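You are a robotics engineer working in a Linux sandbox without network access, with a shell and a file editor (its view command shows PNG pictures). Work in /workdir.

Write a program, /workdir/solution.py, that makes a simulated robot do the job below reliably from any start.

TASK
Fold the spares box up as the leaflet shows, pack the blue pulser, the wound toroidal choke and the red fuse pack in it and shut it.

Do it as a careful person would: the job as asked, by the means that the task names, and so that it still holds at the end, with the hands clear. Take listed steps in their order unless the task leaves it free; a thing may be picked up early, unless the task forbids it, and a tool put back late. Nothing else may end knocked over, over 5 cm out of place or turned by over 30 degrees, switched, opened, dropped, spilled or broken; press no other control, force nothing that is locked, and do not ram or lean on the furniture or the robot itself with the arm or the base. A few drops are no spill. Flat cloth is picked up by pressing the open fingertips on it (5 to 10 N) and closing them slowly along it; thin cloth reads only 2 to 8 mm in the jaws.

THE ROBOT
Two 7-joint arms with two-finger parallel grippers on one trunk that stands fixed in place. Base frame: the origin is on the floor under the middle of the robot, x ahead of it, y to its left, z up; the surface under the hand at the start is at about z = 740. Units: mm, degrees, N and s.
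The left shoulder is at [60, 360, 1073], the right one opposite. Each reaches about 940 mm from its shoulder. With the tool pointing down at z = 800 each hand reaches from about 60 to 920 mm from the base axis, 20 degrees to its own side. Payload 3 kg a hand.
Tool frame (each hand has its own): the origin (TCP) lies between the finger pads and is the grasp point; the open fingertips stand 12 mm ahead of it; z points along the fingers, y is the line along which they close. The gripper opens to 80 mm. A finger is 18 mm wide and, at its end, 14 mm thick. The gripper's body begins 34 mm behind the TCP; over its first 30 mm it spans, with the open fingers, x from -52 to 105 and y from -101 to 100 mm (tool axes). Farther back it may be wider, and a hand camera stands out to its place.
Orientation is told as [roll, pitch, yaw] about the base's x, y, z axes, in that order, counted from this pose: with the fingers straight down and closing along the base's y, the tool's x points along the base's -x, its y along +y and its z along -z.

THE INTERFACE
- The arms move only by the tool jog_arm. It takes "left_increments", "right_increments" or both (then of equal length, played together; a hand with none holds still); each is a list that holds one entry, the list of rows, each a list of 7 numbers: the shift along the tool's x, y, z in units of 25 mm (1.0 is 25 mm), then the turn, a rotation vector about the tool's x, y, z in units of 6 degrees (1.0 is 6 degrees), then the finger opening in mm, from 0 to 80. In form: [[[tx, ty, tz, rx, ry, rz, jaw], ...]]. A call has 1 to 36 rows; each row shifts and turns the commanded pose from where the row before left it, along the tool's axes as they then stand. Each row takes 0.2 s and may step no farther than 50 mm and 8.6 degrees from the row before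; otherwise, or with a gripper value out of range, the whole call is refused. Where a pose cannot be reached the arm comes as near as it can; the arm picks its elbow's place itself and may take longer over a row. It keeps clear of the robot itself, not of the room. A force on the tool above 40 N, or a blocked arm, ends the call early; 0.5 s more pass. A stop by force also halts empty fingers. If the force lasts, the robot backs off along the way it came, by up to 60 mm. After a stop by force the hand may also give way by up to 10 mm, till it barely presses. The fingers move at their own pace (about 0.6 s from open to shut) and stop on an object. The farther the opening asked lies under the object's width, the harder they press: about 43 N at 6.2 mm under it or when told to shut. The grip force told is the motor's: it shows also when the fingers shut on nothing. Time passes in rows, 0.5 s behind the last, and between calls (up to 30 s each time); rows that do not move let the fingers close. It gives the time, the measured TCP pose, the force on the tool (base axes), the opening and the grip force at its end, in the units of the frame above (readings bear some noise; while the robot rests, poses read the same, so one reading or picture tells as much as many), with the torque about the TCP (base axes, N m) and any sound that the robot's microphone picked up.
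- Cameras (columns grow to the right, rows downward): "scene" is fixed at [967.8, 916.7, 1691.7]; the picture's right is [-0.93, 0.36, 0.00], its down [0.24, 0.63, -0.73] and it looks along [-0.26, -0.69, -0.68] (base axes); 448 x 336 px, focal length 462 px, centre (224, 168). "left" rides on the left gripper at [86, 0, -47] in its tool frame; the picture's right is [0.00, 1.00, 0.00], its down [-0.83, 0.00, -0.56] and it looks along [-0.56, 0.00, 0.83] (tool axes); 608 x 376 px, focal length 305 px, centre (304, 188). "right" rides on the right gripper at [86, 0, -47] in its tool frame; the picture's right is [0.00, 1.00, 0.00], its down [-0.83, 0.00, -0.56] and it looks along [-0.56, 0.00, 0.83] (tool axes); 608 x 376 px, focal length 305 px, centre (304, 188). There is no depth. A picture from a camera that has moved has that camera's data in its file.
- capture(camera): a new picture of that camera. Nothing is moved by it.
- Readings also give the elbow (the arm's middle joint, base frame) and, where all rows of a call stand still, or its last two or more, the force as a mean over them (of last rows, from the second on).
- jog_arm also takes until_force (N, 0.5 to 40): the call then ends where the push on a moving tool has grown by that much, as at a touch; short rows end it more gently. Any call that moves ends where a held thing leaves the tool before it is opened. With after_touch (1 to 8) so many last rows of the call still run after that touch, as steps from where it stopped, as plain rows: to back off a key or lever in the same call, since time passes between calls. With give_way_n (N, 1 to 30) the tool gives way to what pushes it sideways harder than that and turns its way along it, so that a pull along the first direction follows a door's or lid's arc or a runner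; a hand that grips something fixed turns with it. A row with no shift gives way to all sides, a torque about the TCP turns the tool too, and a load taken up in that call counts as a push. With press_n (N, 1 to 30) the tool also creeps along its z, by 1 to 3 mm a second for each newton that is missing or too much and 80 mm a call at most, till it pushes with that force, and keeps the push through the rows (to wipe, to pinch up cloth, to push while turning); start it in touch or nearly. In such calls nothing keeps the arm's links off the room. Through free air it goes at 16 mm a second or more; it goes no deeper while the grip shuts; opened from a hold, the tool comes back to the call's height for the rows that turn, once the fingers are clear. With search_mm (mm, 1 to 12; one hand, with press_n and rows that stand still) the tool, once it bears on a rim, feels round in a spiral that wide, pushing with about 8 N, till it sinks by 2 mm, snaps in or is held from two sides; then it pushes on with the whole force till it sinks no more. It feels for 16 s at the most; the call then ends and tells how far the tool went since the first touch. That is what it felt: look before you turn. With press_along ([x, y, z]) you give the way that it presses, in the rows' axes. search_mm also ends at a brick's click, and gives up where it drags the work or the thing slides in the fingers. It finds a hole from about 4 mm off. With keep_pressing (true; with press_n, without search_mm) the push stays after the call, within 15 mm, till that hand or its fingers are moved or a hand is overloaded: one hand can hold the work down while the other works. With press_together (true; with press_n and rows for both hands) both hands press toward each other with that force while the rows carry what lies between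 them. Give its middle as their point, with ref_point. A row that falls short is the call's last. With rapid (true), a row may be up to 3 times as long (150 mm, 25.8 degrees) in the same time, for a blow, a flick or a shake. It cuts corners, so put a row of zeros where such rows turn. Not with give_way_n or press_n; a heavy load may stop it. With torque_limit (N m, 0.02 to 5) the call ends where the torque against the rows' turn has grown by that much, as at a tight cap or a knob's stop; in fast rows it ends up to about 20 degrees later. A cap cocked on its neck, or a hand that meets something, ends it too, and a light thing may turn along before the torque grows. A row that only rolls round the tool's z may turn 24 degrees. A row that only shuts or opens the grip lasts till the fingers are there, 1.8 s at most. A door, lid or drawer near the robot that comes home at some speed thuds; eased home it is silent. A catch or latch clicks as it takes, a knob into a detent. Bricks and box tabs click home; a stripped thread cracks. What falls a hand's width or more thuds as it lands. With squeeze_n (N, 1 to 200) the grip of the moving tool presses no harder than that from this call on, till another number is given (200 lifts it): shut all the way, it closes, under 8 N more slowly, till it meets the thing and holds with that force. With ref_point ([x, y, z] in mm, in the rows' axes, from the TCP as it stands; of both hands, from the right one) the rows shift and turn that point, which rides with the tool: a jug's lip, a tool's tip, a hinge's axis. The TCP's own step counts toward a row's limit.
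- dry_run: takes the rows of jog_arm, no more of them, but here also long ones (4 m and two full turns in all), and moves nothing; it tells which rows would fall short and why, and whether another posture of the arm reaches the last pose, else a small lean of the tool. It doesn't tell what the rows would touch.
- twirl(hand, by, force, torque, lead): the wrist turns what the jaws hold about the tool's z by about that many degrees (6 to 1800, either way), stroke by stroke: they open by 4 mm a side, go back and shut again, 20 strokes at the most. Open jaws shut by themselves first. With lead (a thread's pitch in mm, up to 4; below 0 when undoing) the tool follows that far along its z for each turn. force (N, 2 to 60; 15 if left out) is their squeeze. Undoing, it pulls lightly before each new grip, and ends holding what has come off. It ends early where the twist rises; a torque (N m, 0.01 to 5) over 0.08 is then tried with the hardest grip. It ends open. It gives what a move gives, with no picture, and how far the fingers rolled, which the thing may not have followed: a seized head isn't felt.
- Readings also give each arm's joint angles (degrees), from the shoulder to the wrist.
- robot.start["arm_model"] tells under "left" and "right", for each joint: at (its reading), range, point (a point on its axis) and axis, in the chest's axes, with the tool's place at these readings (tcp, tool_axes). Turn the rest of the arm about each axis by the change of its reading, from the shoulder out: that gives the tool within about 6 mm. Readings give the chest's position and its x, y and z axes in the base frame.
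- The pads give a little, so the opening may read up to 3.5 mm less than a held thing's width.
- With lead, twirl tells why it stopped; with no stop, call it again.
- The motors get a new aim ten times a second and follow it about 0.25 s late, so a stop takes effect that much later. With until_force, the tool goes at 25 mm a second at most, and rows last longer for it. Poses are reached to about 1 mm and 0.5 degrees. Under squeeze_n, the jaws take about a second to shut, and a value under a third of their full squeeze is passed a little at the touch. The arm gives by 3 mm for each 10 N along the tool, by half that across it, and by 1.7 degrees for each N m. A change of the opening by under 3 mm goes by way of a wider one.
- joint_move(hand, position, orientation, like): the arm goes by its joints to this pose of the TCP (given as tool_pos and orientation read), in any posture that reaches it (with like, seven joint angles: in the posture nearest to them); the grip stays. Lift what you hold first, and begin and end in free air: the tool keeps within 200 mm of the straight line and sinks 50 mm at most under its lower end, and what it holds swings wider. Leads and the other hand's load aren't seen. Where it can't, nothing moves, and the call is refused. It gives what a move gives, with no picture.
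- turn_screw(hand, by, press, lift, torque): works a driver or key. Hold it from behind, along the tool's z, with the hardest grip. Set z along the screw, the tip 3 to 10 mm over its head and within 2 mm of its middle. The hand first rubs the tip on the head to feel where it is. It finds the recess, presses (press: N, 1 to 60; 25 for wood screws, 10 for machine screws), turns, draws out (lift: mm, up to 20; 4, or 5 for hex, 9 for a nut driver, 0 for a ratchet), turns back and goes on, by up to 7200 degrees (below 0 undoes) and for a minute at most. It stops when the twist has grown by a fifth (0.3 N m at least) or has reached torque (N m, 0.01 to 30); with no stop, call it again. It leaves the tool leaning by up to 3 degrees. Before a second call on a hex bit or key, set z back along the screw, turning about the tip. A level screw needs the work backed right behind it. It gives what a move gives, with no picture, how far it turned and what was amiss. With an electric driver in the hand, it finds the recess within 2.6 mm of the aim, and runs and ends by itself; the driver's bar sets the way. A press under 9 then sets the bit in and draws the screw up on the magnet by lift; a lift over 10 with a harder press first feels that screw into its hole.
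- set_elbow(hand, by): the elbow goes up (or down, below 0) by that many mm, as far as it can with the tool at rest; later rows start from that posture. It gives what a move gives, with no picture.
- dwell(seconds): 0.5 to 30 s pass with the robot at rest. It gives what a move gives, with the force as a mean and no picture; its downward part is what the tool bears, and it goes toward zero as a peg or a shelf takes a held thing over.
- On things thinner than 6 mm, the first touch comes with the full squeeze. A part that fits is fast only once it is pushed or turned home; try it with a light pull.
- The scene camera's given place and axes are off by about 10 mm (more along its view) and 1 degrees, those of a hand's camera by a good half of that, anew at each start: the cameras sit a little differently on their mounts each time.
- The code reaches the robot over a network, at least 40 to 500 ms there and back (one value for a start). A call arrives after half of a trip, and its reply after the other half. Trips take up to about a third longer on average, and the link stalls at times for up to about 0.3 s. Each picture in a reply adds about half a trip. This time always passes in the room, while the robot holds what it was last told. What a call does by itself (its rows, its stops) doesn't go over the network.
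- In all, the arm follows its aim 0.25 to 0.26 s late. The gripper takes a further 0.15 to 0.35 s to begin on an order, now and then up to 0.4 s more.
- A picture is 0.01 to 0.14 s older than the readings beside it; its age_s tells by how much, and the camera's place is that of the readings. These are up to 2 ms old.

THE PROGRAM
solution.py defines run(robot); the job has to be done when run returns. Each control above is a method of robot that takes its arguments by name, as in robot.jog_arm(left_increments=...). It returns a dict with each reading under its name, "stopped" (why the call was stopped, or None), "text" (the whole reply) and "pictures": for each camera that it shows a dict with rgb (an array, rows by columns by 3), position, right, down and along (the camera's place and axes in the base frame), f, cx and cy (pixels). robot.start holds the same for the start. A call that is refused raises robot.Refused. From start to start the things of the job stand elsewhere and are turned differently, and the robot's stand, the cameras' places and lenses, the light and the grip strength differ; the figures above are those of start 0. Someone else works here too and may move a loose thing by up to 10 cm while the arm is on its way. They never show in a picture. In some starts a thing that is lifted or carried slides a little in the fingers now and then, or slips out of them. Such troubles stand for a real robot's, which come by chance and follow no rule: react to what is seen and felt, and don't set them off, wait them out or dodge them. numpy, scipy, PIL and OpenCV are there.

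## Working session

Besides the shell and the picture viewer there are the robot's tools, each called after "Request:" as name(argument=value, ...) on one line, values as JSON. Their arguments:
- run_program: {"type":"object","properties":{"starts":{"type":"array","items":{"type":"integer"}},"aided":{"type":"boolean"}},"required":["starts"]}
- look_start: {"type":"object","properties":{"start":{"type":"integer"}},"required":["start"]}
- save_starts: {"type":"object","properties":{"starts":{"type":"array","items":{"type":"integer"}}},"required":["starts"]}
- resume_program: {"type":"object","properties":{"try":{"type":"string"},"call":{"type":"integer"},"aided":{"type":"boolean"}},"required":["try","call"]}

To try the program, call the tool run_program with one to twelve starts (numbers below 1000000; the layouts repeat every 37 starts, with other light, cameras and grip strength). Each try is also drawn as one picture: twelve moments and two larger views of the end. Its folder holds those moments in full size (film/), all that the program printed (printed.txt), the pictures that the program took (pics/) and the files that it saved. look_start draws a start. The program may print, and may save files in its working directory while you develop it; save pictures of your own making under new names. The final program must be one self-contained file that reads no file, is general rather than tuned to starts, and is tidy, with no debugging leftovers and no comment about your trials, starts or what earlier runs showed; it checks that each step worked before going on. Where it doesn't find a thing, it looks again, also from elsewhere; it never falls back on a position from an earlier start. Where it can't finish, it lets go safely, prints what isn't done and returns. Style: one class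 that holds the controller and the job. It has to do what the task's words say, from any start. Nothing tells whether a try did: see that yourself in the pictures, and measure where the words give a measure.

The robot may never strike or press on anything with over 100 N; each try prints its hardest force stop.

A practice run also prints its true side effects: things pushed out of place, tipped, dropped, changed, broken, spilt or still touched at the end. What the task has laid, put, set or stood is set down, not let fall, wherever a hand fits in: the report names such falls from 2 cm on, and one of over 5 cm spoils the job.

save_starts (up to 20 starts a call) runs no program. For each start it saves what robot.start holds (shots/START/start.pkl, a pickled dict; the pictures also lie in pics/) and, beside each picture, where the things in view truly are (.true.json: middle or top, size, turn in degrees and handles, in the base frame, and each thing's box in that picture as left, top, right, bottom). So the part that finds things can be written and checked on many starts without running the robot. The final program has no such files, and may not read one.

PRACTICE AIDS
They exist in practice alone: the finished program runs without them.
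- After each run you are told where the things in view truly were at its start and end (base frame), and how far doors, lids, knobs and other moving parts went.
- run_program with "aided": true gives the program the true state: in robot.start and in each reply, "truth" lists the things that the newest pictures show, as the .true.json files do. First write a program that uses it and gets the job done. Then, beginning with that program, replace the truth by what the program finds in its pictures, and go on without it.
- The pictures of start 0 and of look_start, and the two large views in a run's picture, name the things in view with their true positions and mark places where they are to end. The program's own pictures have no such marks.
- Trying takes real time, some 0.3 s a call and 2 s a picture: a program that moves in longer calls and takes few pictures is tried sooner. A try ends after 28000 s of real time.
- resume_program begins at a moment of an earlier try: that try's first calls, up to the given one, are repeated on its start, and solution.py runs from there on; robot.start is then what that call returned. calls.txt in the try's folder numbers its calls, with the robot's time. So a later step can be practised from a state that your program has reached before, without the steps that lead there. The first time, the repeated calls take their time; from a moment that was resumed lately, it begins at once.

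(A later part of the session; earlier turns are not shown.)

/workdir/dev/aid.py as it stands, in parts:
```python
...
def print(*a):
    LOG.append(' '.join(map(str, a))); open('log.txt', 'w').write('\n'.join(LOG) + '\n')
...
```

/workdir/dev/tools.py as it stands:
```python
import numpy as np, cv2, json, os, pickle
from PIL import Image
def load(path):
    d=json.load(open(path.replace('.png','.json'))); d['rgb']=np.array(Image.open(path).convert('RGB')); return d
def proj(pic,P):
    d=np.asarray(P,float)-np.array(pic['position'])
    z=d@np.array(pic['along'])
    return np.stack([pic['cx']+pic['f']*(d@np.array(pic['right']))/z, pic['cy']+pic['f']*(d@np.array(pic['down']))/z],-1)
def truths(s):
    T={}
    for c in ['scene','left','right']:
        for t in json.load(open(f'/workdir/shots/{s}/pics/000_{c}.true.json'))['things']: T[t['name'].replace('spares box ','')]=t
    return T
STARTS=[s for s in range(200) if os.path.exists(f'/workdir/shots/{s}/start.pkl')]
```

```bash
cd /workdir; python3 -c "
import pickle
s=pickle.load(open('shots/9/start.pkl','rb'))
for h in ('left','right'):
    m=s['arm_model'][h]
    print(h, m.keys() if hasattr(m,'keys') else type(m))
    for j in m['joints']: print(j['at'], j['range'])
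"; cat dev/F; cat dev/fake.py | head -120; cat dev/aid.py
```

```text
left dict_keys(['at', 'range', 'point', 'axis', 'slides', 'tcp', 'tool_axes'])
#!/bin/bash
cd /workdir; export OMP_NUM_THREADS=1 OPENBLAS_NUM_THREADS=1
L=${1:-1,4,5,10,13,14,15,16,19,20,21,22,23,25,26,27,28,31,33,35,44}
python3 dev/fake.py $(echo $L | tr , '\n' | awk 'NR%2' | paste -sd,) > /tmp/f1 2>&1 &
python3 dev/fake.py $(echo $L | tr , '\n' | awk 'NR%2==0' | paste -sd,) > /tmp/f2 2>&1; wait; cat /tmp/f1 /tmp/f2 | sort -n
"""Paper run with a pseudo-inverse model of the arms: elbow y, joint ends, flips."""
import sys; sys.path.insert(0,'/workdir/dev')
from paper import *
MM=pickle.load(open('/workdir/shots/0/start.pkl','rb'))['arm_model']
MM={h:{k:np.array(v,float) for k,v in MM[h].items() if k in('at','range','point','axis','tcp','tool_axes')} for h in HANDS}
def FK(h,q):
    m=MM[h]; R=np.eye(3); t=vec(0,0,1073); P=np.empty((7,3)); A=np.empty((7,3)); rv=m['axis']*np.radians(q-m['at'])[:,None]
    for i in range(7):
        p=m['point'][i]; P[i]=R@p+t; A[i]=R@m['axis'][i]; R=R@cv2.Rodrigues(rv[i])[0]; t=P[i]-R@p
    return P,A,R@m['tcp']+t,R@m['tool_axes'].T
def jac(P,A,t):
    d=t-P; return np.r_[(A[:,[1,2,0]]*d[:,[2,0,1]]-A[:,[2,0,1]]*d[:,[1,2,0]]).T/300,A.T]
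def IK(h,q,pos,R,it=40):
    rg=MM[h]['range']; q=q.copy()
    for _ in range(it):
        P,A,t,Rn=FK(h,q); e=np.r_[(pos-t)/300,cv2.Rodrigues(R@Rn.T)[0].ravel()]
        if abs(e).max()<2e-3: break
        J=jac(P,A,t); d=J.T@np.linalg.solve(J@J.T+2e-3*np.eye(6),e)
        blk=((q<=rg[:,0])&(d<0))|((q>=rg[:,1])&(d>0))
        if blk.any(): J[:,blk]=0; d=J.T@np.linalg.solve(J@J.T+2e-3*np.eye(6),e)
        d=np.degrees(d); q=np.clip(q+d*min(1,12/(abs(d).max()+1e-9)),*rg.T)
    return q,abs(e).max()
def spheres(h,q):
    P,A,t,R=FK(h,vec(*q)); z=R[:,2]; E=P[3]
    W=P[5]-A[5]*((P[5]-t)@A[5]); T=t+z*((W-t)@z); f=A[4]*np.sign(A[4]@(W-E)); n=U(np.cross(T-W,z))*(1 if h=='left' else -1); n4=A[3]
    C=[(E-60*n4,E+60*n4,60),(W-310*f,W-210*f,60),(W-200*f-70*n,W-88*n,42),(W-40*n,W+5*n,52),(W,T,45),(T-20*z,T+80*z,45)]
    return np.concatenate([np.linspace(a,b,8) for a,b,_ in C]),np.repeat([c[2] for c in C],8)
def armgap(q):
    (a,ra),(b,rb)=(spheres(h,q[h]) for h in HANDS)
    return (np.linalg.norm(a[:,None]-b,axis=2)-ra[:,None]-rb).min()
class Fake:
    class Refused(Exception): pass
    def __init__(r,s,start): r.s=s; r.start=start; r.q={h:vec(*start[h+'_joint angles']) for h in HANDS}; r.count={'j':0,'e':0}
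    def read(r):
        o=dict(r.s.reading)
        for h in HANDS:
            p=r.s.aim[h]; ax=r.s.tool_axes(p)
            o.update({h+'_joint angles':r.q[h].copy(),h+'_elbow':FK(h,r.q[h])[0][3],h+'_tool_pos':p[:3]-12*ax[:,2],h+'_orientation':Rotation.from_matrix(ax*(-1,1,-1)).as_euler('xyz',degrees=True)})
        return o
    def joint_move(r,hand,position,orientation,like):
        R=Rotation.from_euler('xyz',orientation,degrees=True).as_matrix()*(-1,1,-1)
        q,e=IK(hand,np.clip(vec(*like),*MM[hand]['range'].T),vec(*position),R)
        if e>.01: r.s.flag(hand,'ref',1); raise r.Refused()
        r.s.flag(hand,'jm',max(np.linalg.norm(FK(hand,a)[2]-position) for a in np.linspace(q,r.q[hand],5)),25)
        r.q[hand]=q; r.count['j']+=1; r.s.trace(hand,'jm'); return r.read()
    def set_elbow(r,hand,by):
        q=r.q[hand]; P,A,t,R=FK(hand,q); z0=P[3,2]; r.count['e']+=1
        for _ in range(60):
            P,A,_,_=FK(hand,q); n=np.linalg.svd(jac(P,A,t))[2][-1]; g=np.cross(A[:3],P[3]-P[:3])[:,2]@n[:3]
            q2,e=IK(hand,np.clip(q+4*n*np.sign(g*by),*MM[hand]['range'].T),t,R); z=FK(hand,q2)[0][3,2]
            if e>.01 or (z-P[3,2])*np.sign(by)<.05 or abs(z-z0)>abs(by): break
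            q=q2
        r.q[hand]=q; r.s.trace(hand,'se'); return r.read()
class Arms(Paper):
    travel=BoxPacker.travel
    if hasattr(BoxPacker,'untwist'): untwist=BoxPacker.untwist
    if hasattr(BoxPacker,'square_arm'): square_arm=BoxPacker.square_arm
    def __init__(s,n,seed=0):
        super().__init__(n); s.robot=Fake(s,s.robot.start); s.res={}; s.show=None
        if seed:
            g=np.random.default_rng(seed*100+n); d=vec(g.uniform(-35,35),g.uniform(-5,35),0); s.origin=s.first_origin=s.origin+d; s.yaw+=g.uniform(-6,6); s.share_work()
    def flag(s,h,k,v,least=0):
        key=(s.stage,h[0].upper()+k)
        if v>least: s.res[key]=max(v,s.res.get(key,0))
    def trace(s,h,w):
        if s.show and s.stage in s.show[1:] and h[0]==s.show[0]: print(' ',s.stage,w,s.robot.q[h].round().astype(int),s.aim[h][:6].round().astype(int),round(FK(h,s.robot.q[h])[0][3,1]))
    def jog(s,tracks,**o):
        last=dict(s.aim)
        for i in range(max(map(len,tracks.values()))+1):
            s.flag('g','',30-armgap(s.robot.q))
            for h,ps in tracks.items():
                p=ps[min(i,len(ps)-1)]
                if abs(p-last[h])[:6].max()<.01: continue
                last[h]=p; ax=s.tool_axes(p); q0=s.robot.q[h]; q,e=IK(h,q0,p[:3]-12*ax[:,2],ax); s.robot.q[h]=q
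                'all' in (s.show or ()) and s.stage in s.show and h[0]==s.show[0] and print('    ',q.round().astype(int),p[:6].round().astype(int),round(e*300)); s.flag(h,'miss',e*300,6); s.flag(h,'jump',abs(q-q0).max(),35)
                P=FK(h,q)[0]; u=P[4]-P[0]; s.flag(h,'in',-(P[3]-P[0])@U(np.cross([0,0,P[0,1]],u)),130)
                if h=='right': s.flag(h,'y',-P[3,1],392)
                for j in np.flatnonzero(abs(q[:,None]-MM[h]['range']).min(1)<1): s.flag(h,'end',j+1)
        t=super().jog(tracks,**o); s.reading=s.robot.read()
        for h in tracks: s.trace(h,[f.name for f in __import__('traceback').extract_stack() if f.name not in('jog','move','go')][-1][:8] if s.show else '')
        return t
if __name__=='__main__':
  for a in sys.argv[1].split(','):
    n,_,seed=a.partition('.'); s=Arms(int(n),int(seed or 0)); s.show=sys.argv[2:]
    try: eval(__import__('os').environ.get('DO') or open('/workdir/dev/ALL').read()); s.rise()
    except RuntimeError as e: print(e)
    o={}
    for (st,k),v in s.res.items(): o.setdefault(st,[]).append(f'{k}{v:.0f}')
    print(a,int(s.yaw),s.origin[:2].round().astype(int),*s.robot.count.values(),' '.join(st+':'+','.join(v) for st,v in o.items()),flush=True)

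LOG = []
def print(*a):
    LOG.append(' '.join(map(str, a))); open('log.txt', 'w').write('\n'.join(LOG) + '\n')
import pickle, sys, traceback
np.set_printoptions(precision=1, suppress=True, linewidth=200)
SHORT = {'left side': 'LS', 'right side': 'RS', 'left front ear': 'LF', 'right front ear': 'RF', 'left back ear': 'LB', 'right back ear': 'RB', 'front wall': 'FW', 'wall top': 'WT', 'inner wall': 'IW', 'back wall': 'BW', 'lid': 'LID', 'left wing': 'LW', 'right wing': 'RW', 'flap': 'FL'}
class Spy:
    def __init__(s, robot): s.r = robot; s.start = robot.start; s.Refused = robot.Refused; s.n = 0; s.T = {}; s.note(robot.start); s.pics = []
    def note(s, res):
        s.T.update({t['name'].replace('spares box ', '').replace('lid ', ''): t for t in res.get('truth', [])})
    def __getattr__(s, k):
        def f(**kw):
            try: res = getattr(s.r, k)(**kw)
            except s.Refused as e: print('refused', k, kw.get('hand'), np.round(kw.get('like', 0)), e); raise
            s.n += 1; s.note(res)
            if k in ('joint_move', 'set_elbow'):
                extra = [l[:150] for l in res['text'].split('\n') if not l.startswith(('time_s', 'left', 'right', 'chest', 'stops so', 'hardest'))]
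                print(f"#{s.n} {k} {kw['hand']} {np.round(res[kw['hand'] + '_joint angles'])}", *('// ' + e for e in extra))
            if k == 'capture': s.pics.append((s.n, kw['camera']))
            return res
        return f
class Logged(BoxPacker):
    def __init__(s, robot):
        super().__init__(Spy(robot)); s.seen = {}; s.tipped = False; s.records = []
    def true_angles(s):
        sw = lambda k: k if s.mirror > 0 else k.replace('left', '#').replace('right', 'left').replace('#', 'right')
        return {k: s.robot.T[sw(k)]['now'] for k in SHORT if sw(k) in s.robot.T}
    def true_pose(s):
        T = s.robot.T; b = T.get('spares box')
        if not b: return None
        C = vec(*b['centre'][:2], TABLE); y = rotation((0, 0, b['yaw']))[:, 1]
        return C - y * WALL_Y * (1 - cos(b['tilt'])), b['yaw'], b['tilt']
    def state(s):
        now = {}; p = s.true_pose()
        if p: now['box'] = f"{(s.box_axes.T @ (p[0] - s.origin))[:2].round().astype(int)}{wrap(p[1] - s.yaw):.0f}t{p[2]:.0f}"
        now.update({SHORT[k]: f"{v:.0f}".replace('-0', '0') for k, v in s.true_angles().items()})
        for h, sg in zip(HANDS, (1, -1)):
            u = s.reading[h + '_tool_pos'] - SHOULDER[h]; n = unit(np.cross((0, 0, sg), u)); now['e' + h[0]] = str(round((s.reading[h + '_elbow'] - SHOULDER[h]) @ n / 20))
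            now['flip' + h[0]] = str(9 * int(abs(s.reading[h + '_joint angles'][2]) > 80))
        ch = {k: v for k, v in now.items() if (v != s.seen.get(k) if k == 'box' else abs(float(v) - float(s.seen.get(k, 0))) > 1)}
        s.seen.update(ch); return ' '.join(f'{k}={v}' for k, v in ch.items())
    def jog(s, tracks, **o):
        moved = [h for h in tracks if abs(np.array(tracks[h]) - s.aim[h]).max() > 1e-6] or list(tracks)
        text = super().jog(tracks, **o); L = s.reading; tracks = moved
        st = [f.name for f in traceback.extract_stack() if f.name not in ('jog', 'move', 'go', '<lambda>', '<genexpr>')]
        extra = [l[:32] if 'passed its limit' in l else l[:200] for l in text.split('\n') if not l.startswith(('time_s', 'left_', 'right_', 'chest', 'left joints', 'right joints', 'stops so', 'hardest press'))]
        t = f"#{s.robot.n} {st[-1]} t{L['time_s']:.0f}"
        for h in tracks: t += f" {'A' if h == s.lid_hand else 'B'}{s.place(h)[:3]} F{s.force(h).round().astype(int)} w{L[h + '_width']:.0f}"
        print(t, '|', s.state(), *('// ' + e for e in extra)); s.dump()
        if 'blocked' in text or 'out of reach' in text: print(*(f"{h} q{np.round(L[h + '_joint angles'])} e{np.round(L[h + '_elbow'])}" for h in HANDS))
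        return text
    def dump(s):
        keep = {k: v for k, v in s.__dict__.items() if k not in ('robot', 'reading', 'records', 'seen', 'views', 'jog', 'go')}
        s.records.append(pickle.dumps(dict(n=s.robot.n, state=keep, T=s.robot.T, pics=list(s.robot.pics), true=s.true_angles(), meas={h: s.measured(h) for h in HANDS}, q={h: s.reading[h + '_joint angles'] for h in HANDS})))
        pickle.dump(s.records, open('records.pkl', 'wb'))
    def errs(s):
        p = s.true_pose(); tr = s.true_angles()
        return f"err{vec(*(s.origin - p[0])[:2], wrap(s.yaw - p[1]))} " + ' '.join(f'{SHORT[k]}{s.angle[k]:.0f}/{v:.0f}' for k, v in tr.items() if abs(s.angle[k] - v) > (16 if 'front ear' in k and v > 88 else 8) and k not in FRONT[1:]) + (f" slope{s.front_slope():.0f}/{sum(tr.get(k, 0) for k in FRONT):.0f}" if abs(s.front_slope() - sum(tr.get(k, 0) for k in FRONT) - 4) > 13 else '')
    def fit_box(s, views, expected, *a):
        q = super().fit_box(views, expected, *a); e = s.errs(); bad = q < .7 or '/' in e or np.linalg.norm(s.origin - s.true_pose()[0]) > 3
        print(f"#{s.robot.n} fit {'// ' * bool(bad)}q{q:.2f} {e}"); s.dump(); return q
    def find_part(s, part, views, least):
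        f = super().find_part(part, views, least)
        if f or least < .8:
            t = s.robot.T[part]; c, y, z = s.parts.get(part, (vec(0, 0, 0), 0, ())); e = vec(*(c - t['centre'])[:2], wrap(4 * (y - t['yaw'])) / 4)
            print(f"#{s.robot.n} part {'// ' * bool(not f or abs(e[:2]).max() > 6 or abs(e[2]) > 12 or tuple(z) != PARTS[part])}{part.split()[-1]} {f} {e} {z if tuple(z) != PARTS[part] else ''} least{least}")
        return f
    def find_all(s):
        super().find_all(); print('yaw', round(s.yaw), s.origin, s.lid_hand, s.mirror, s.errs()); s.dump()
    def survey(s, e): super().survey(e); s.dump()
    def locate(s, *a): super().locate(*a); s.dump()
class Aided(Logged):
    def survey(s, panels=()):
        for h in HANDS + ('scene',) * (s.free_z > 150): s.robot.capture(camera=h)
        s.origin, s.yaw, _ = s.true_pose(); s.angle.update(s.true_angles()); s.true_parts(); s.dump()
    def true_parts(s):
        T = s.robot.T; s.parts = {k: (vec(*T[k]['centre'][:2], TABLE), T[k]['yaw'], PARTS[k]) for k in PARTS if k in T}; s.leaflet = None
        if 'leaflet' in T: s.leaflet = (LEAFLET - (0, 96.5, 0)) @ rotation((0, 0, T['leaflet']['yaw'])).T + (*T['leaflet']['centre'][:2], TABLE)
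    def locate(s, part, hand):
        s.robot.capture(camera=hand); s.true_parts(); s.dump()
    def find_all(s):
        s.origin, s.yaw, _ = s.true_pose(); s.first_origin = s.origin
        s.share_work()
        print('yaw', s.yaw, s.origin, s.lid_hand, s.mirror); s.dump()
        s.look_over(); s.free_z = 130.; s.true_parts(); s.dump()
    def look(s, h): s.robot.capture(camera=h)Traceback (most recent call last):
  File "<string>", line 7, in <module>
    for j in m['joints']: print(j['at'], j['range'])
             ~^^^^^^^^^^
KeyError: 'joints'
```

```bash
cd /workdir; python3 -c "
import pickle
s=pickle.load(open('shots/9/start.pkl','rb'))
for h in ('left','right'):
    m=s['arm_model'][h]
    print(m['at'], m['range'])
"; cat dev/paper.py; cat dev/ALL; python3 dev/fake.py 9 l blue 2>&1 | tail -30
```

```text
[4.2, -2.65, 7.2, 123.3, 0.38, 59.32, 11.23] [[-164.0, 164.0], [-99.0, 99.0], [-164.0, 164.0], [6.0, 174.0], [-164.0, 164.0], [-33.0, 179.0], [-209.0, 119.0]]
[5.07, 11.33, 4.72, 116.63, -1.17, 52.07, 10.4] [[-164.0, 164.0], [-99.0, 99.0], [-164.0, 164.0], [6.0, 174.0], [-164.0, 164.0], [-33.0, 179.0], [-209.0, 119.0]]
"""Paper run: follows the job on every layout without the simulator; reports arm gaps and stretch per stage."""
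import sys,glob; sys.path.insert(0,'/workdir/dev')
from tools import *
exec(''.join(open(f).read() for f in sorted(glob.glob('/workdir/src/[a-d]_*.py'))))
U=lambda v:v/np.linalg.norm(v)
def armpts(s,h,pose):
    up=-s.tool_axes(pose)[:,2]; tip=pose[:3]; S=SHOULDER[h]
    T=tip+222*up; d=S-T; W=T+88*U(d-up*(d@up)); v=W-S; L=np.linalg.norm(v); v=v/L
    a=(L*L+327**2-393**2)/(2*L); E=S+a*v+np.sqrt(max(0,327**2-a*a))*U(np.array([0,0,1])-v*v[2])
    k=[E,W,T+30*up,tip+170*up]
    n=43*U(np.cross(T-W,-up)); assert n@np.cross([0,0,1],v)>0
    return np.concatenate([np.linspace(u,w,12) for u,w in zip(k,k[1:])]+[np.linspace(W+.2*(T-W),W+.4*(E-W),12)+n])
NOM={'raising the first side':{'left side':40},'folding the second side':{'right side':82},'folding the first side':{'left side':82},
 'lifting the inner wall':{'inner wall':67},'raising the front wall':{'front wall':41},'locking the inner wall':{'front wall':90,'wall top':80,'inner wall':100,'left side':90,'right side':90},'folding the back wall':{'back wall':23}}
NAMES=['left side','right side','left front ear','right front ear','left back ear','right back ear','front wall','wall top','inner wall','back wall','lid','left wing','right wing','flap']
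class Paper(BoxPacker):
    def __init__(s,n):
        class Rb: start=pickle.load(open(f'/workdir/shots/{n}/start.pkl','rb'))
        super().__init__(Rb); s.T=truths(n); b=s.T['spares box']; s.origin=vec(*b['centre'][:2],740); s.yaw=b['yaw']; s.first_origin=s.origin
        s.share_work() if hasattr(s,'share_work') else s.share(); s.track=[]; s.stage='start'; s.k=0
        T=s.T; s.parts = {k: (vec(*T[k]['centre'][:2], TABLE), T[k]['yaw'], PARTS[k]) for k in PARTS}; s.reading=dict(s.reading,left_width=45,right_width=45); s.notes=[]
        s.leaflet=pickle.load(open(f'/tmp/leaf_{n}.pkl','rb'))
        if 'leaflet' in T: s.leaflet = (LEAFLET - (0, 96.5, 0)) @ rotation((0, 0, T['leaflet']['yaw'])).T + (*T['leaflet']['centre'][:2], TABLE)
        s.true_leaflet=L=s.leaflet; f=L[:2].mean(0); s.leaflet=f+1.02*(L-f)-6*U(np.cross([0,0,1],L[1]-L[0]))
    def locate(s,*a): pass
    def look(s,*a): pass
    def travel(s,h,*w): s.go(h,*w)
    def untwist(s,h): pass
    def transfer(s,part,x,y,az,f):
        c,h,p=s.plan_grasp(part,s.angle['back wall']); s.reading[h+'_width']=p[6]-22; c2,w=s.plan_carry(part,s.angle['back wall'],h,p,x,y,az)
        s.notes.append(f"{part[0]}{h[0].upper()}{np.hypot(*p[4:6]):.0f}/{c:.0f}+{c2:.0f}"+(f"z{w[0][2]-740:.0f}" if w[0][2]>840 else '')+'*'*(f==0))
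        super().transfer(part,x,y,az,f); c,_,z=s.parts[part]; s.parts[part]=c,s.aim[h][3],z
    def share(s):
        n = vec(-s.origin[1], s.origin[0], 0); ax = s.box_axes
        if ax[:, 1] @ n < 0: s.lid_hand, s.tray_hand = 'right', 'left'
        s.mirror = -1 if (ax[:, 0] @ n > 0) == (s.lid_hand == 'left') else 1
    def jog(s,tracks,**o):
        for i in range(max(map(len,tracks.values()))):
            for h,p in tracks.items(): s.aim[h]=p[i].copy()
            s.track.append((s.stage,{h:s.aim[h].copy() for h in HANDS},s.origin.copy(),dict(s.angle)))
        return 'click'
    def measured(s,h): return s.aim[h].copy() if hasattr(s,'track') else super().measured(h)
    def force(s,h): return vec(0,0,25*(s.stage!='shut'))
    def skim_table(s,*a): pass
    def bear_on(s,hand,w,away,depth,push): s.go(hand,w(depth)); return depth
    def survey(s,*a,**k): pass
    def step(s,what,done,action,panels=(),tries=1):
        if done(): return
        panels=list(panels or ())
        s.stage=(''.join(w[0] for w in panels[0].split()).upper()+(what[:2] if 'wall' in what or 'side' in what else '') if panels else what[:4]+what.split()[2][0]); action(); s.rise()
        if 'slid' in what and not done(): action(); s.rise()
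        s.angle.update(NOM.get(what,{p:{'ear':85,'wing':96,'flap':58}.get(p.split()[-1],0) for p in panels}))

# hand boxes in (tool x, tool y, height above tip)
BOX={'body':((-27,27),(-100,100),(46,115)),'block':((-52,-27),(-25,25),(62,99)),'cam':((27,105),(-23,23),(52,100)),'neck':((-45,45),(-45,45),(115,200))}
def surf(b):
    g=np.stack(np.meshgrid(*[np.linspace(lo,hi,int((hi-lo)/12)+2) for lo,hi in b]),-1).reshape(-1,3); B=np.array(b)
    return g[((g==B[:,0])|(g==B[:,1])).any(1)]
PTS=np.concatenate([surf(b) for b in BOX.values()])
def handpts(s,p): return (PTS*[1,1,-1])@s.tool_axes(p).T+p[:3]
def boxd(q,b):
    B=np.array(b,float); d=np.abs(q-B.mean(1))-(B[:,1]-B[:,0])/2
    return (np.linalg.norm(np.maximum(d,0),axis=1)+np.minimum(d.max(1),0)).min()
def handd(s,p,pts):
    q=((pts-p[:3])@s.tool_axes(p))*[1,1,-1]; return min(boxd(q,b) for b in BOX.values())
def cardpts(s,o,ang):
    F=s.panel_frames(ang); out=[]
    for k,(_,_,_,ol) in PANELS.items():
        e=np.concatenate([np.linspace(a,b,int(np.linalg.norm(a-b)/10)+2) for a,b in zip(ol,np.roll(ol,1,0))]); out.append(e@F[k][0].T+F[k][1])
    return np.concatenate(out)-s.origin+o
def leafpts(s):
    if s.leaflet is None: return None
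    return np.concatenate([np.linspace(a,b,30) for a,b in np.linspace(s.true_leaflet[:2],s.true_leaflet[:1:-1],24)])
    u,v=np.meshgrid(np.linspace(-1,1,30),np.linspace(-1,1,41)); L=np.stack([u*t['size'][0]/2,v*t['size'][1]/2,(1-abs(v))*t['size'][2]],-1).reshape(-1,3)
    return L@rotation((0,0,t['yaw'])).T+[*t['centre'][:2],740]
if __name__=='__main__':
  np.set_printoptions(precision=0,suppress=True,linewidth=200)
  for n in ([int(a) for a in sys.argv[2].split(',')] if len(sys.argv)>2 else [n for n in STARTS if n<37 or n==44]):
    s=Paper(n); eval(sys.argv[1]); res={}; LF=leafpts(s); last=None
    for st,P,o,ang in s.track:
        for h in HANDS: P[h][2]=max(P[h][2],743.2+9*sin(np.hypot(*P[h][4:6]))) if P[h][2]<740.5 else P[h][2]
        a,b=(armpts(s,h,P[h]) for h in HANDS); key=(tuple(o),tuple(ang.values()))
        if key!=last: CP=cardpts(s,o,ang); last=key
        m={'a':np.linalg.norm(a[:,None]-b,axis=2).min()-130,'R':710-max(s.stretch(h,P[h]) for h in HANDS),
           'h':min(handd(s,P[h],handpts(s,P[s.other(h)])) for h in HANDS)-10,'c':min(handd(s,P[h],CP) for h in HANDS)-3 if st not in('FWlo','shut') else 9,
           'f':min(np.linalg.norm(q[:24,None]-(CP if LF is None else np.r_[CP,LF]),axis=2).min() for q in (a,b))-70 if st!='shut' else 9,
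           'L':min(handd(s,P[h],LF) for h in HANDS)-25 if LF is not None else 9}
        for k,v in m.items():
            if v<res.get((st,k),(0,))[0]: res[st,k]=(v,P,o)
    print(n,int(s.yaw),int(s.box_axes[:,1]@(s.origin-s.first_origin)),' '.join(f"{st}:{k}{v[0]:.0f}" for (st,k),v in res.items() if v[0]<-1),'|',*s.notes)
    if len(sys.argv)>3:
        for k,v in res.items(): s.origin=v[2]; k[1] in sys.argv[3] and v[0]<-4 and print('  ',k,round(v[0]),s.in_box(v[1][s.lid_hand]),s.in_box(v[1][s.tray_hand]))
s.look_over(),setattr(s,"free_z",130.),s.fold_tray(),s.fold_lid(),s.pack(),setattr(s,"stage","shut"),s.shut_lid()
9 -36 [510 -16] 8 0 LSra:G6 RSfo:G13 LSfo:G8 F:G39 LW:G15 RW:G27 fetcb:Ry404
```

View /workdir/runs/113_start258/film.png

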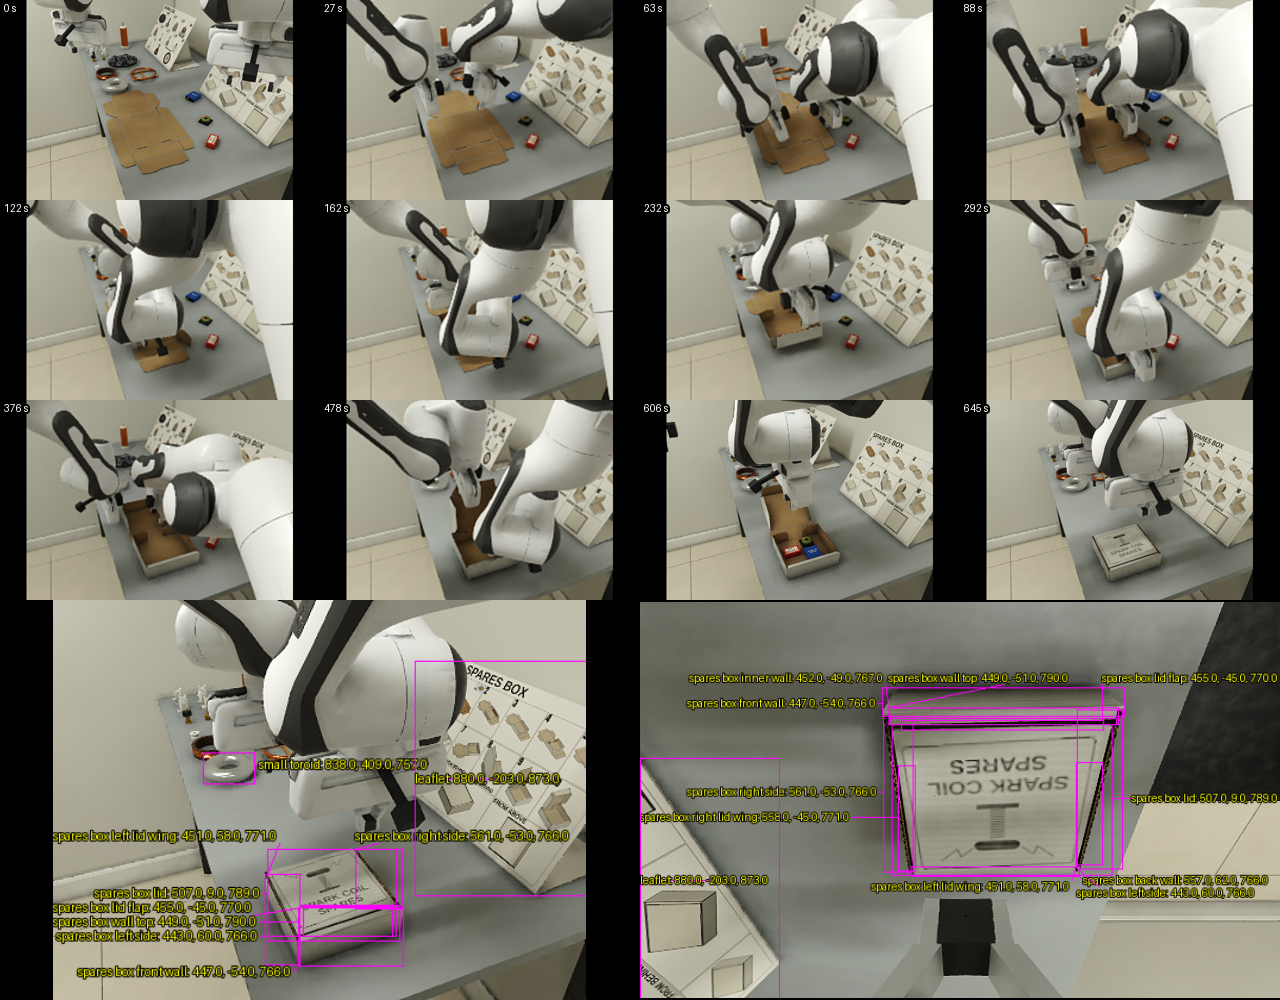

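```bash
cd /workdir; sed -n 79,200p src/a_head.py; cat src/c_vision.py
```

```text
def vec(*values):
    return np.array(values, float)


def unit(v):
    return v / np.linalg.norm(v)


def cos(degrees):
    return np.cos(np.radians(degrees))


def sin(degrees):
    return np.sin(np.radians(degrees))


def heading(degrees):
    return vec(cos(degrees), sin(degrees))


def azimuth(v):
    return np.degrees(np.arctan2(v[1], v[0]))


def wrap(angle, middle=0.0):
    return (angle - middle + 180) % 360 - 180 + middle


def ramp(value, nought, one):
    return np.clip((value - nought) / (one - nought), 0, 1)


def sample(image, pixels):
    return cv2.remap(image.astype(np.float32, copy=False), pixels.astype(np.float32), None, cv2.INTER_LINEAR,
                     borderMode=cv2.BORDER_REPLICATE)


def rotation(rotvec):
    return cv2.Rodrigues(np.radians(np.asarray(rotvec, float)))[0]


def along_outline(corners, spacing):
    """Points along a closed outline, and the outline's direction at each."""
    points, directions = [], []
    for start, end in zip(corners, np.roll(corners, -1, 0)):
        count = int(np.linalg.norm(end - start) / spacing) + 1
        points += [start + (end - start) * (i + .5) / count for i in range(count)]
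        directions += [unit(end - start)] * count
    return np.array(points), np.array(directions)


def rectangle(centre, yaw, size, z):
    corners = np.array([(-1, -1, 0), (1, -1, 0), (1, 1, 0), (-1, 1, 0)]) * size / 2
    return corners @ rotation((0, 0, yaw)).T + (*centre[:2], z)


def whole_blank():
    """Each panel's parent, a point on its crease, the crease's direction and the outline in the card's middle plane."""
    panels = {}
    for name, (parent, az, half) in HALF_BLANK.items():
        for word, side in (('left', -1), ('right', 1)):
            corners = half if '{}' in name else half + [(-x, y) for x, y in half[::-1]]
            outline = np.array([(side * x, y, CARD / 2) for x, y in corners])
            panels[name.format(word)] = parent and parent.format(word), outline[0], vec(sin(az), -side * cos(az), 0), outline
    return panels


def edge_samples(outline):
    """Pairs of close points along the edges of both faces."""
    points, directions = along_outline(outline, 7)
    pairs = np.stack([points, points + directions], 1)
    return np.concatenate([pairs + (0, 0, side * CARD / 2) for side in (-1, 1)])


PANELS = whole_blank()
ANGLE_LIMITS = np.array([RANGES[re.sub('left |right ', '', name)] for name in PANELS], float)
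EDGE_SAMPLES = {name: edge_samples(panel[3]) for name, panel in PANELS.items()}
CHOKE_RING = np.array([(*radius * heading(az), z) for radius, z in ((16, -2), (18, 2), (16, 6), (12, 8)) for az in range(0, 360, 20)])


def lowest(cost, bounds, guess, effort):
    guess = np.clip(guess, bounds[:, 0] + 1e-6, bounds[:, 1] - 1e-6)
    return differential_evolution(cost, bounds, x0=guess, popsize=7, maxiter=effort, tol=0, polish=False, seed=0).x


def prepared(camera, picture):
    """A picture, cut off above the fingers, with the colour maps that the fits use."""
    rgb = picture['rgb'][:FINGER_ROW if camera in HANDS else None]
    red, green, blue = np.moveaxis(np.log(cv2.GaussianBlur(rgb.astype(np.float32), (0, 0), .9) + 6), 2, 0)
    warmth, tint = red - blue, green - (red + blue) / 2
    greyish = (abs(warmth) < .3) & (abs(tint) < .1)
    if greyish.any():
        warmth, tint = warmth - np.percentile(warmth[greyish], 25), tint - np.median(tint[greyish])
    brown = ramp(warmth, .25, .42) * ramp(tint, -.08, -.02) * ramp(tint, .28, .2)
    step = 9 if camera in HANDS else 5
    grid = np.mgrid[4:rgb.shape[1]:step, 4:rgb.shape[0]:step].reshape(2, -1).T
    return dict(picture, camera=camera, position=vec(*picture['position']),
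                axes=np.column_stack([picture[key] for key in ('right', 'down', 'along')]),
                light=green, warmth=warmth, grid=grid, brown=cv2.blur(brown, (5, 5))[grid[:, 1], grid[:, 0]],
                black=(green < np.median(green) - 1.1) & (abs(warmth) < .35),
                colours=dict(zip(PARTS, (warmth < -.4, tint > .11 + abs(warmth - .1) / 14, (tint < -.2) & (warmth > .35)))))


def coloured_points(part, tilt, eye):
    """Points whose hull is what an eye sees of a part's colour, both from the part's middle.

    The pulser's ends are black. So is the choke's base, which counts when it may hide the ring.
    """
    signs, half = np.array(list(itertools.product((-1, 1), repeat=3))), vec(*PARTS[part]) / 2
    if part == CHOKE:
        return CHOKE_RING if tilt == FLAT else np.r_[CHOKE_RING, signs * (21, 21, 2.5) - (0, 0, 7.5)]
    if part == PULSER:
        return signs[(signs * eye > (half[0] + np.linalg.norm(eye) / 9, np.inf, 0)).any(1)] * (half - (0, 1.5, 0))
    return signs * half


def to(x=None, y=None, z=None, **more):
    """A waypoint in the box frame; what it leaves out stays as it is. n is its least number of rows."""
    return {key: value for key, value in dict(x=x, y=y, z=z, **more).items() if value is not None}



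    # ------------------------------------------------------------------ seeing the box

    def panel_frames(self, angles):
        """For each panel, the axes and shift that take it from the flat blank to its place in the base frame."""
        frames = {}
        for name, (parent, point, axis, _) in PANELS.items():
            turn, (axes, shift) = rotation(axis * angles[name]), frames[parent] if parent else (self.box_axes, self.origin)
            frames[name] = axes @ turn, axes @ (point - turn @ point) + shift
        return frames

    def outlines(self, angles):
        return {name: PANELS[name][3] @ axes.T + shift for name, (axes, shift) in self.panel_frames(angles).items()}

    def look(self, camera):
        return prepared(camera, self.robot.capture(camera=camera)['pictures'][camera])

    def camera(self, view):
        """A view's eye, axes and focal length, with the corrections found for its camera."""
        fix = self.camera_fix[view['camera']]
        return view['position'] + view['axes'] @ fix[:3], view['axes'] @ rotation(fix[3:6]), view['f'] * (1 + fix[6] / 100)

    def project(self, view, points):
        eye, axes, focal = self.camera(view)
        seen = (points - eye) @ axes
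        return focal * seen[..., :2] / np.maximum(seen[..., 2:], 1) + (view['cx'], view['cy'])

    def rays(self, view, pixels):
        eye, axes, focal = self.camera(view)
        return eye, (pixels - (view['cx'], view['cy'])) / focal @ axes[:, :2].T + axes[:, 2]

    def cast(self, frames, eye, rays):
        """How far each ray goes till it meets the box, and what it meets: BACKDROP, INNER_FACE or OUTER_FACE."""
        depth, face = np.full(len(rays), np.inf), np.full(len(rays), BACKDROP)
        for name, (axes, shift) in frames.items():
            corners = PANELS[name][3] @ axes.T + shift - eye
            walls = np.cross(corners, np.roll(corners, 1, 0))
            inside = np.flatnonzero((walls * np.sign(walls[0] @ corners[1]) @ rays.T > 0).all(0))
            height = corners[0] @ axes[:, 2]
            distance = height / (rays[inside] @ axes[:, 2])
            nearer = distance < depth[inside]
            depth[inside[nearer]], face[inside[nearer]] = distance[nearer], INNER_FACE if height < 0 else OUTER_FACE
        return depth, face

    def estimate(self):
        return np.concatenate([self.origin[:2], [self.yaw, *self.angle.values()], *self.camera_fix.values()])

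    def assume(self, estimate):
        self.origin, self.yaw = vec(*estimate[:2], TABLE), estimate[2]
        self.angle = dict(zip(PANELS, estimate[3:]))
        self.camera_fix = dict(zip(CAMERAS, estimate[3 + len(PANELS):].reshape(len(CAMERAS), -1)))

    def mismatch(self, views):
        """In how many grid points the pictures and the estimate differ about where the card's brown side shows."""
        frames = self.panel_frames(self.angle)
        return sum(abs((self.cast(frames, *self.rays(view, view['grid']))[1] == INNER_FACE) - view['brown']).sum()
                   for view in views)

    def search(self, views, shift, turn, panels, effort):
        """Seeks the box within this shift and turn of its last place, with these panels anywhere in their ranges."""
        start = self.estimate()
        free = [0, 1, 2] + [3 + list(PANELS).index(panel) for panel in panels]
        bounds = np.r_[start[:3, None] + np.outer((shift, shift, turn), (-1, 1)), ANGLE_LIMITS][free]

        def cost(values):
            estimate = start.copy()
            estimate[free] = values
            self.assume(estimate)
            return self.mismatch(views) + 8 * np.sum(abs(values - start[free]) / np.ptp(bounds, axis=1))

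        return cost(lowest(cost, bounds, start[free], effort))

    def edge_points(self):
        return np.concatenate([EDGE_SAMPLES[name] @ axes.T + shift for name, (axes, shift) in self.panel_frames(self.angle).items()])

    def edge_offsets(self, view, points, blur):
        """For pairs of points along edges: the normal in the picture, the way to the edge seen there, and its weight."""
        pixels = self.project(view, points)
        normals = (pixels[:, 1] - pixels[:, 0])[:, ::-1] * (1, -1)
        normals /= np.linalg.norm(normals, axis=1, keepdims=True) + 1e-9
        steps = np.arange(-2.5 * blur - 1, 2.5 * blur + 1.1, .5)
        lines = pixels[:, :1] + steps[:, None] * normals[:, None]
        light, warmth = (np.gradient(sample(view[key], lines), .5, axis=1) for key in ('light', 'warmth'))
        contrast = np.hypot(light, 1.5 * warmth)
        peaks = (contrast[:, 1:-1] > contrast[:, :-2]) & (contrast[:, 1:-1] >= contrast[:, 2:])
        weights = peaks * ramp(contrast[:, 1:-1], .012, .1) * np.exp(-.5 * (steps[1:-1] / blur) ** 2)
        total = weights.sum(1)
        return normals, weights @ steps[1:-1] / (total + 1e-9), total / (total + .15)

    def in_sight(self, view, points, margin=3):
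        pixels, eye = self.project(view, points), self.camera(view)[0]
        framed = ((pixels > margin) & (pixels < vec(*view['light'].shape[::-1]) - margin)).all(1)
        return framed & (self.cast(self.panel_frames(self.angle), eye, points - eye)[0] > .999)

    def refine(self, views, spread, blurs):
        """Draws the box's edges onto those in the pictures. Returns the misfit, and the share of edges that the hands see."""
        start, free = self.estimate(), np.flatnonzero(spread)
        for blur in blurs:
            estimate, points = self.estimate(), self.edge_points()
            shown = [self.in_sight(view, points[:, 0]) for view in views]
            found = [self.edge_offsets(view, points, blur) for view in views]

            def across(trial):
                self.assume(trial)
                moved = self.edge_points()[:, 0]
                return np.concatenate([(self.project(view, moved) * edges[0]).sum(1) for view, edges in zip(views, found)])

            slopes = (np.array([across(estimate + .1 * nudge) for nudge in np.eye(len(start))[free]]) - across(estimate)) / .1
            offsets, weights = (np.concatenate([edges[i] for edges in found]) for i in (1, 2))
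            weighted = slopes * weights * np.concatenate(shown) / (2 * blur) ** 2
            stiffness = spread[free] ** -2.
            estimate[free] += np.linalg.solve(weighted @ slopes.T + np.diag(stiffness),
                                              weighted @ offsets + stiffness * (start - estimate)[free])
            estimate[3:3 + len(PANELS)] = np.clip(estimate[3:3 + len(PANELS)], *ANGLE_LIMITS.T)
            self.assume(estimate)
        close = weights[np.concatenate([seen & (view['camera'] in HANDS) for view, seen in zip(views, shown)])]
        return np.sum(.8 - weights[np.concatenate(shown)]), close.sum() / (len(close) + 5)

    def find_blank(self, views):
        """Seeks the flat blank all over the table."""
        found = []
        for self.yaw in (0, 90, 180, 270):
            self.origin = vec(580, 0, TABLE)
            found.append((self.search(views, 280, 55, (), 12), self.yaw, self.origin))
        _, self.yaw, self.origin = min(found, key=lambda option: option[0])

    def calibrate(self, views):
        spread = np.r_[30, 30, 5, np.zeros(len(PANELS)), np.outer((1, 1, 2), CAMERA_SPREAD).ravel()]
        return self.refine(views, spread, (14, 12, 10, 8, 8, 6, 6, 4, 4, 3, 3, 2, 2, 1.5, 1.5))[1]

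    def fit_box(self, views, expected, reaches):
        """Fits the box, within each (shift, turn) of its last place, from how it was and from how it should be now.

        Returns the share of edges that the best fit finds.
        """
        before, fits = self.estimate(), []
        guesses = [({}, ()), (expected, ()), (expected, expected)] if expected else [({}, ())]
        for (shift, turn), (angles, free) in itertools.product(reaches, guesses):
            self.assume(before)
            self.angle.update(angles)
            self.search(views, shift, turn, free, 20 if free or shift > 10 else 6)
            loose = [12 if name in expected else 5 if abs(angle) > 8 else .5 for name, angle in self.angle.items()]
            spread = np.r_[5, 5, 2, 0, loose[1:], np.zeros(7 * len(CAMERAS))]
            misfit, share = self.refine(views, spread, (9, 7, 5, 5, 4, 3, 3, 2, 2, 1.5))
            fits.append((self.mismatch(views) + misfit, share, self.estimate()))
        _, share, estimate = min(fits, key=lambda fit: fit[0])
        self.assume(estimate)
        return share

    def look_from(self, height, lid_place, tray_place):
        places = {self.lid_hand: lid_place, self.tray_hand: tray_place}
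        self.station({hand: dict(place, lx=0, ly=0, jaw=80) for hand, place in places.items()}, height)
        return [self.look(hand) for hand in HANDS]

    def look_along(self):
        x = self.stagger() + 20
        return self.look_from(HIGH_Z, to(-x, 125, az=90), to(x, -115, az=-90))

    def look_over(self):
        """Pictures along and across the flat blank. The hands come in high, since the leaflet may stand under them."""
        def way_in(x, y, z):
            return to(z=max(z, LEAFLET[:, 2].max() + 30), n=3), to(*vec(x, y) * min(1, 280 / np.hypot(x, y)))

        self.move({hand: way_in(*self.place(hand)[:3]) for hand in HANDS})
        return self.look_along() + self.look_from(150.0, to(-130, 35, az=180), to(90, -35, az=0))

    # ------------------------------------------------------------------ seeing the other things

    def find_leaflet(self, views):
        """Seeks the rim of the leaflet's light face all around the box, first coarsely and then finely."""
        rim, directions = along_outline(LEAFLET, 40)
        inward = np.cross(unit(np.cross(directions[0], -directions[-1])), directions)
        blank_faces = [cv2.morphologyEx(view['light'], cv2.MORPH_CLOSE, np.ones((5, 5))) for view in views]

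        def best_place(yaw, places, gap):
            axes, score = rotation((0, 0, yaw)), np.zeros(len(places))
            for view, light in zip(views, blank_faces):
                inner, outer = (self.project(view, (places[:, None] + rim + inward * step) @ axes.T + self.origin) for step in (gap, -gap))
                framed = ((outer > 0) & (outer < light.shape[::-1])).all(2)
                rise = sample(light, inner) - sample(light, outer)
                score += (framed * np.clip(np.where(rim[:, 2] > 60, abs(rise) / 2, rise) - .04, -.1, .15)).sum(1)
            return score.max(), yaw, places[score.argmax()]

        yaw, place = 0, vec(0, 290, 0)
        for turns, (width, depth), gap in ((range(0, 360, 4), (300, 130), 14), (range(-5, 6), (27, 27), 5)):
            places = place + np.mgrid[-width:width:gap, -depth:depth:gap, :1].reshape(3, -1).T
            _, yaw, place = max((best_place(yaw + turn, places, gap) for turn in turns), key=lambda found: found[0])
        self.leaflet = (1.02 * LEAFLET + place - (0, 6, 0)) @ rotation((0, 0, yaw)).T + self.origin

    def blobs(self, view, part, tilt):
        """For each patch of the part's colour and about its size: where it would lie, and its hull."""
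        colour = view['colours'][part]
        shapes = np.uint8(colour | view['black'] if part == CHOKE and tilt != FLAT else colour)
        reach = 3 if view['camera'] == 'scene' else 9
        _, labels = cv2.connectedComponents(cv2.dilate(shapes, np.ones((reach, reach))))
        for label in np.unique(labels[colour]):
            hull = cv2.convexHull(cv2.findNonZero(shapes * (labels == label)))[:, 0]
            eye, ray = self.rays(view, (hull.min(0) + hull.max(0)) / 2)
            depth = (TABLE + 12 - eye[2]) / min(ray[2], -1e-3)
            spot = eye + depth * ray
            if np.linalg.norm(spot - self.first_origin) < 600 and 80 < cv2.contourArea(hull) * (depth / view['f']) ** 2 < 7000:
                boxed = (abs(self.box_axes.T @ (spot - self.origin)) < WALL_Y).all()
                yield vec(*spot[:2], TABLE + CARD * boxed), hull

    def fit_part(self, view, part, tilt, spot, hull):
        """The place and turn at which the part, tilted by this rotation, covers the hull best.

        Both are cast from the eye onto a map of the surface below, where what is hidden doesn't count.
        Returns (share in common, centre, yaw, size).
        """
        size, (eye, rays) = abs(rotation(tilt).round()) @ PARTS[part], self.rays(view, hull)

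        def mapped(sight):
            points = (eye - spot + sight * (spot[2] - eye[2]) / np.minimum(sight[:, 2:], -.05))[:, 1::-1] + 90
            return cv2.fillConvexPoly(np.zeros((180, 180), np.uint8), cv2.convexHull(np.int32(16 * points)), 1, shift=4) > 0

        def model(values):
            middle, axes = vec(*values[:2], spot[2] + size[2] / 2), rotation((0, 0, values[2])) @ rotation(tilt)
            return mapped(coloured_points(part, tilt, (eye - middle) @ axes) @ axes.T + middle - eye)

        def cost(values):
            covered = model(values)
            common, either, hidden, whole = map(np.count_nonzero, (covered & seen, covered & shown | seen, covered & ~shown, covered))
            return .15 * hidden / (whole + 1) - common / (either + 1)

        def around(guess, reach):
            return lowest(cost, guess[:, None] + np.outer(reach, (-1, 1)), guess, 20)

        seen = mapped(rays)
        shown = seen | self.in_sight(view, spot + np.mgrid[-90:90, -90:90, 2:3].reshape(3, -1).T, 0).reshape(seen.shape)
        rough = around(vec(*spot[:2], 0), (24, 24, 110))
        best = min((around(rough + (0, 0, turn), (8, 8, 12)) for turn in (0, 90)), key=cost)
        centre = vec(*best[:2], spot[2])
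        yaw = self.base_yaw(view, centre) if part == CHOKE and tilt == FLAT else best[2]
        return -cost(best) - .45 * np.mean(~shown[model(best)]) - .1 * (view['camera'] == 'scene'), centre, yaw, size

    def base_yaw(self, view, centre):
        """The turn of the choke's square black base."""
        def contrast(yaw):
            inner, outer = (along_outline(rectangle(centre, yaw, (side, side, 0), centre[2] + 2), side / 11.5)[0] for side in (37, 47))
            light = sample(view['light'], self.project(view, np.stack([inner, outer])))
            return np.clip(light[1] - light[0], 0, .8).sum()

        return max(range(0, 90, 2), key=contrast)

    def find_part(self, part, views, least):
        """Takes the part's place from the best picture of it, if its shape fits that well. It is likeliest to lie flat."""
        def fits(tilts, share):
            tried = (self.fit_part(view, part, tilt, *blob) for view in views for tilt in tilts for blob in self.blobs(view, part, tilt))
            return [fit for fit in tried if fit[0] > share]

        found, needed = fits([FLAT], least), .77 if part == CHOKE else .92
        if max([least] + [fit[0] for fit in found]) < needed - .07:
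            found += fits(TIPPED[part], needed)
        if found:
            self.parts[part] = max(found, key=lambda fit: fit[0])[1:]
        return bool(found)

    def seek(self, part):
        """Looks for a part with all cameras: at once, with the arms drawn back, and from over the box."""
        def draw_back():
            for hand in HANDS:
                self.park(hand)
                self.travel(hand, to(az=self.in_box(vec(0, 0, 0, 180, 0, 0, 0))[3]))

        def over_box():
            self.hover('left', vec(*self.origin[:2], TABLE + self.free_z, 180, 0, 0, 80))

        for move in (self.rise, draw_back, over_box):
            move()
            if self.find_part(part, [self.look(camera) for camera in CAMERAS], .5):
                return
        raise RuntimeError(f'finding the {part}')

    def locate(self, part, hand):
        if not self.find_part(part, [self.look(hand)], .6):
            self.seek(part)

    def find_all(self):
        """Finds the blank, sets the cameras right by it, and then finds the leaflet and the parts."""
        views = [prepared(camera, picture) for camera, picture in self.reading['pictures'].items()]
        for _ in range(3):
            self.find_blank(views)
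            self.calibrate(views)
            self.share_work()
            views += self.look_over()
            if self.calibrate(views) > GOOD_FIT:
                break
            views = [self.look(camera) for camera in CAMERAS]
            self.camera_fix = {camera: np.zeros(7) for camera in CAMERAS}
        else:
            raise RuntimeError('finding the blank')
        self.first_origin, self.free_z = self.origin, 130.0
        self.find_leaflet(views)
        for part in PARTS:
            self.find_part(part, views, .6)

    def survey(self, expected):
        """Finds the box again, farther off too if it has moved, and any part that is plainly in sight."""
        views = [self.look(camera) for camera in (CAMERAS if self.free_z > 150 else HANDS)]
        before, near, far = self.estimate(), (10, 4), (130, 35)
        if self.fit_box(views, expected, [near]) < GOOD_FIT:
            self.assume(before)
            views += [self.look('scene')] + self.look_along()
            if self.fit_box(views, expected, [near, far]) < POOR_FIT:
                raise RuntimeError('finding the box again')
        for part in PARTS:
            self.find_part(part, views, .86)
```

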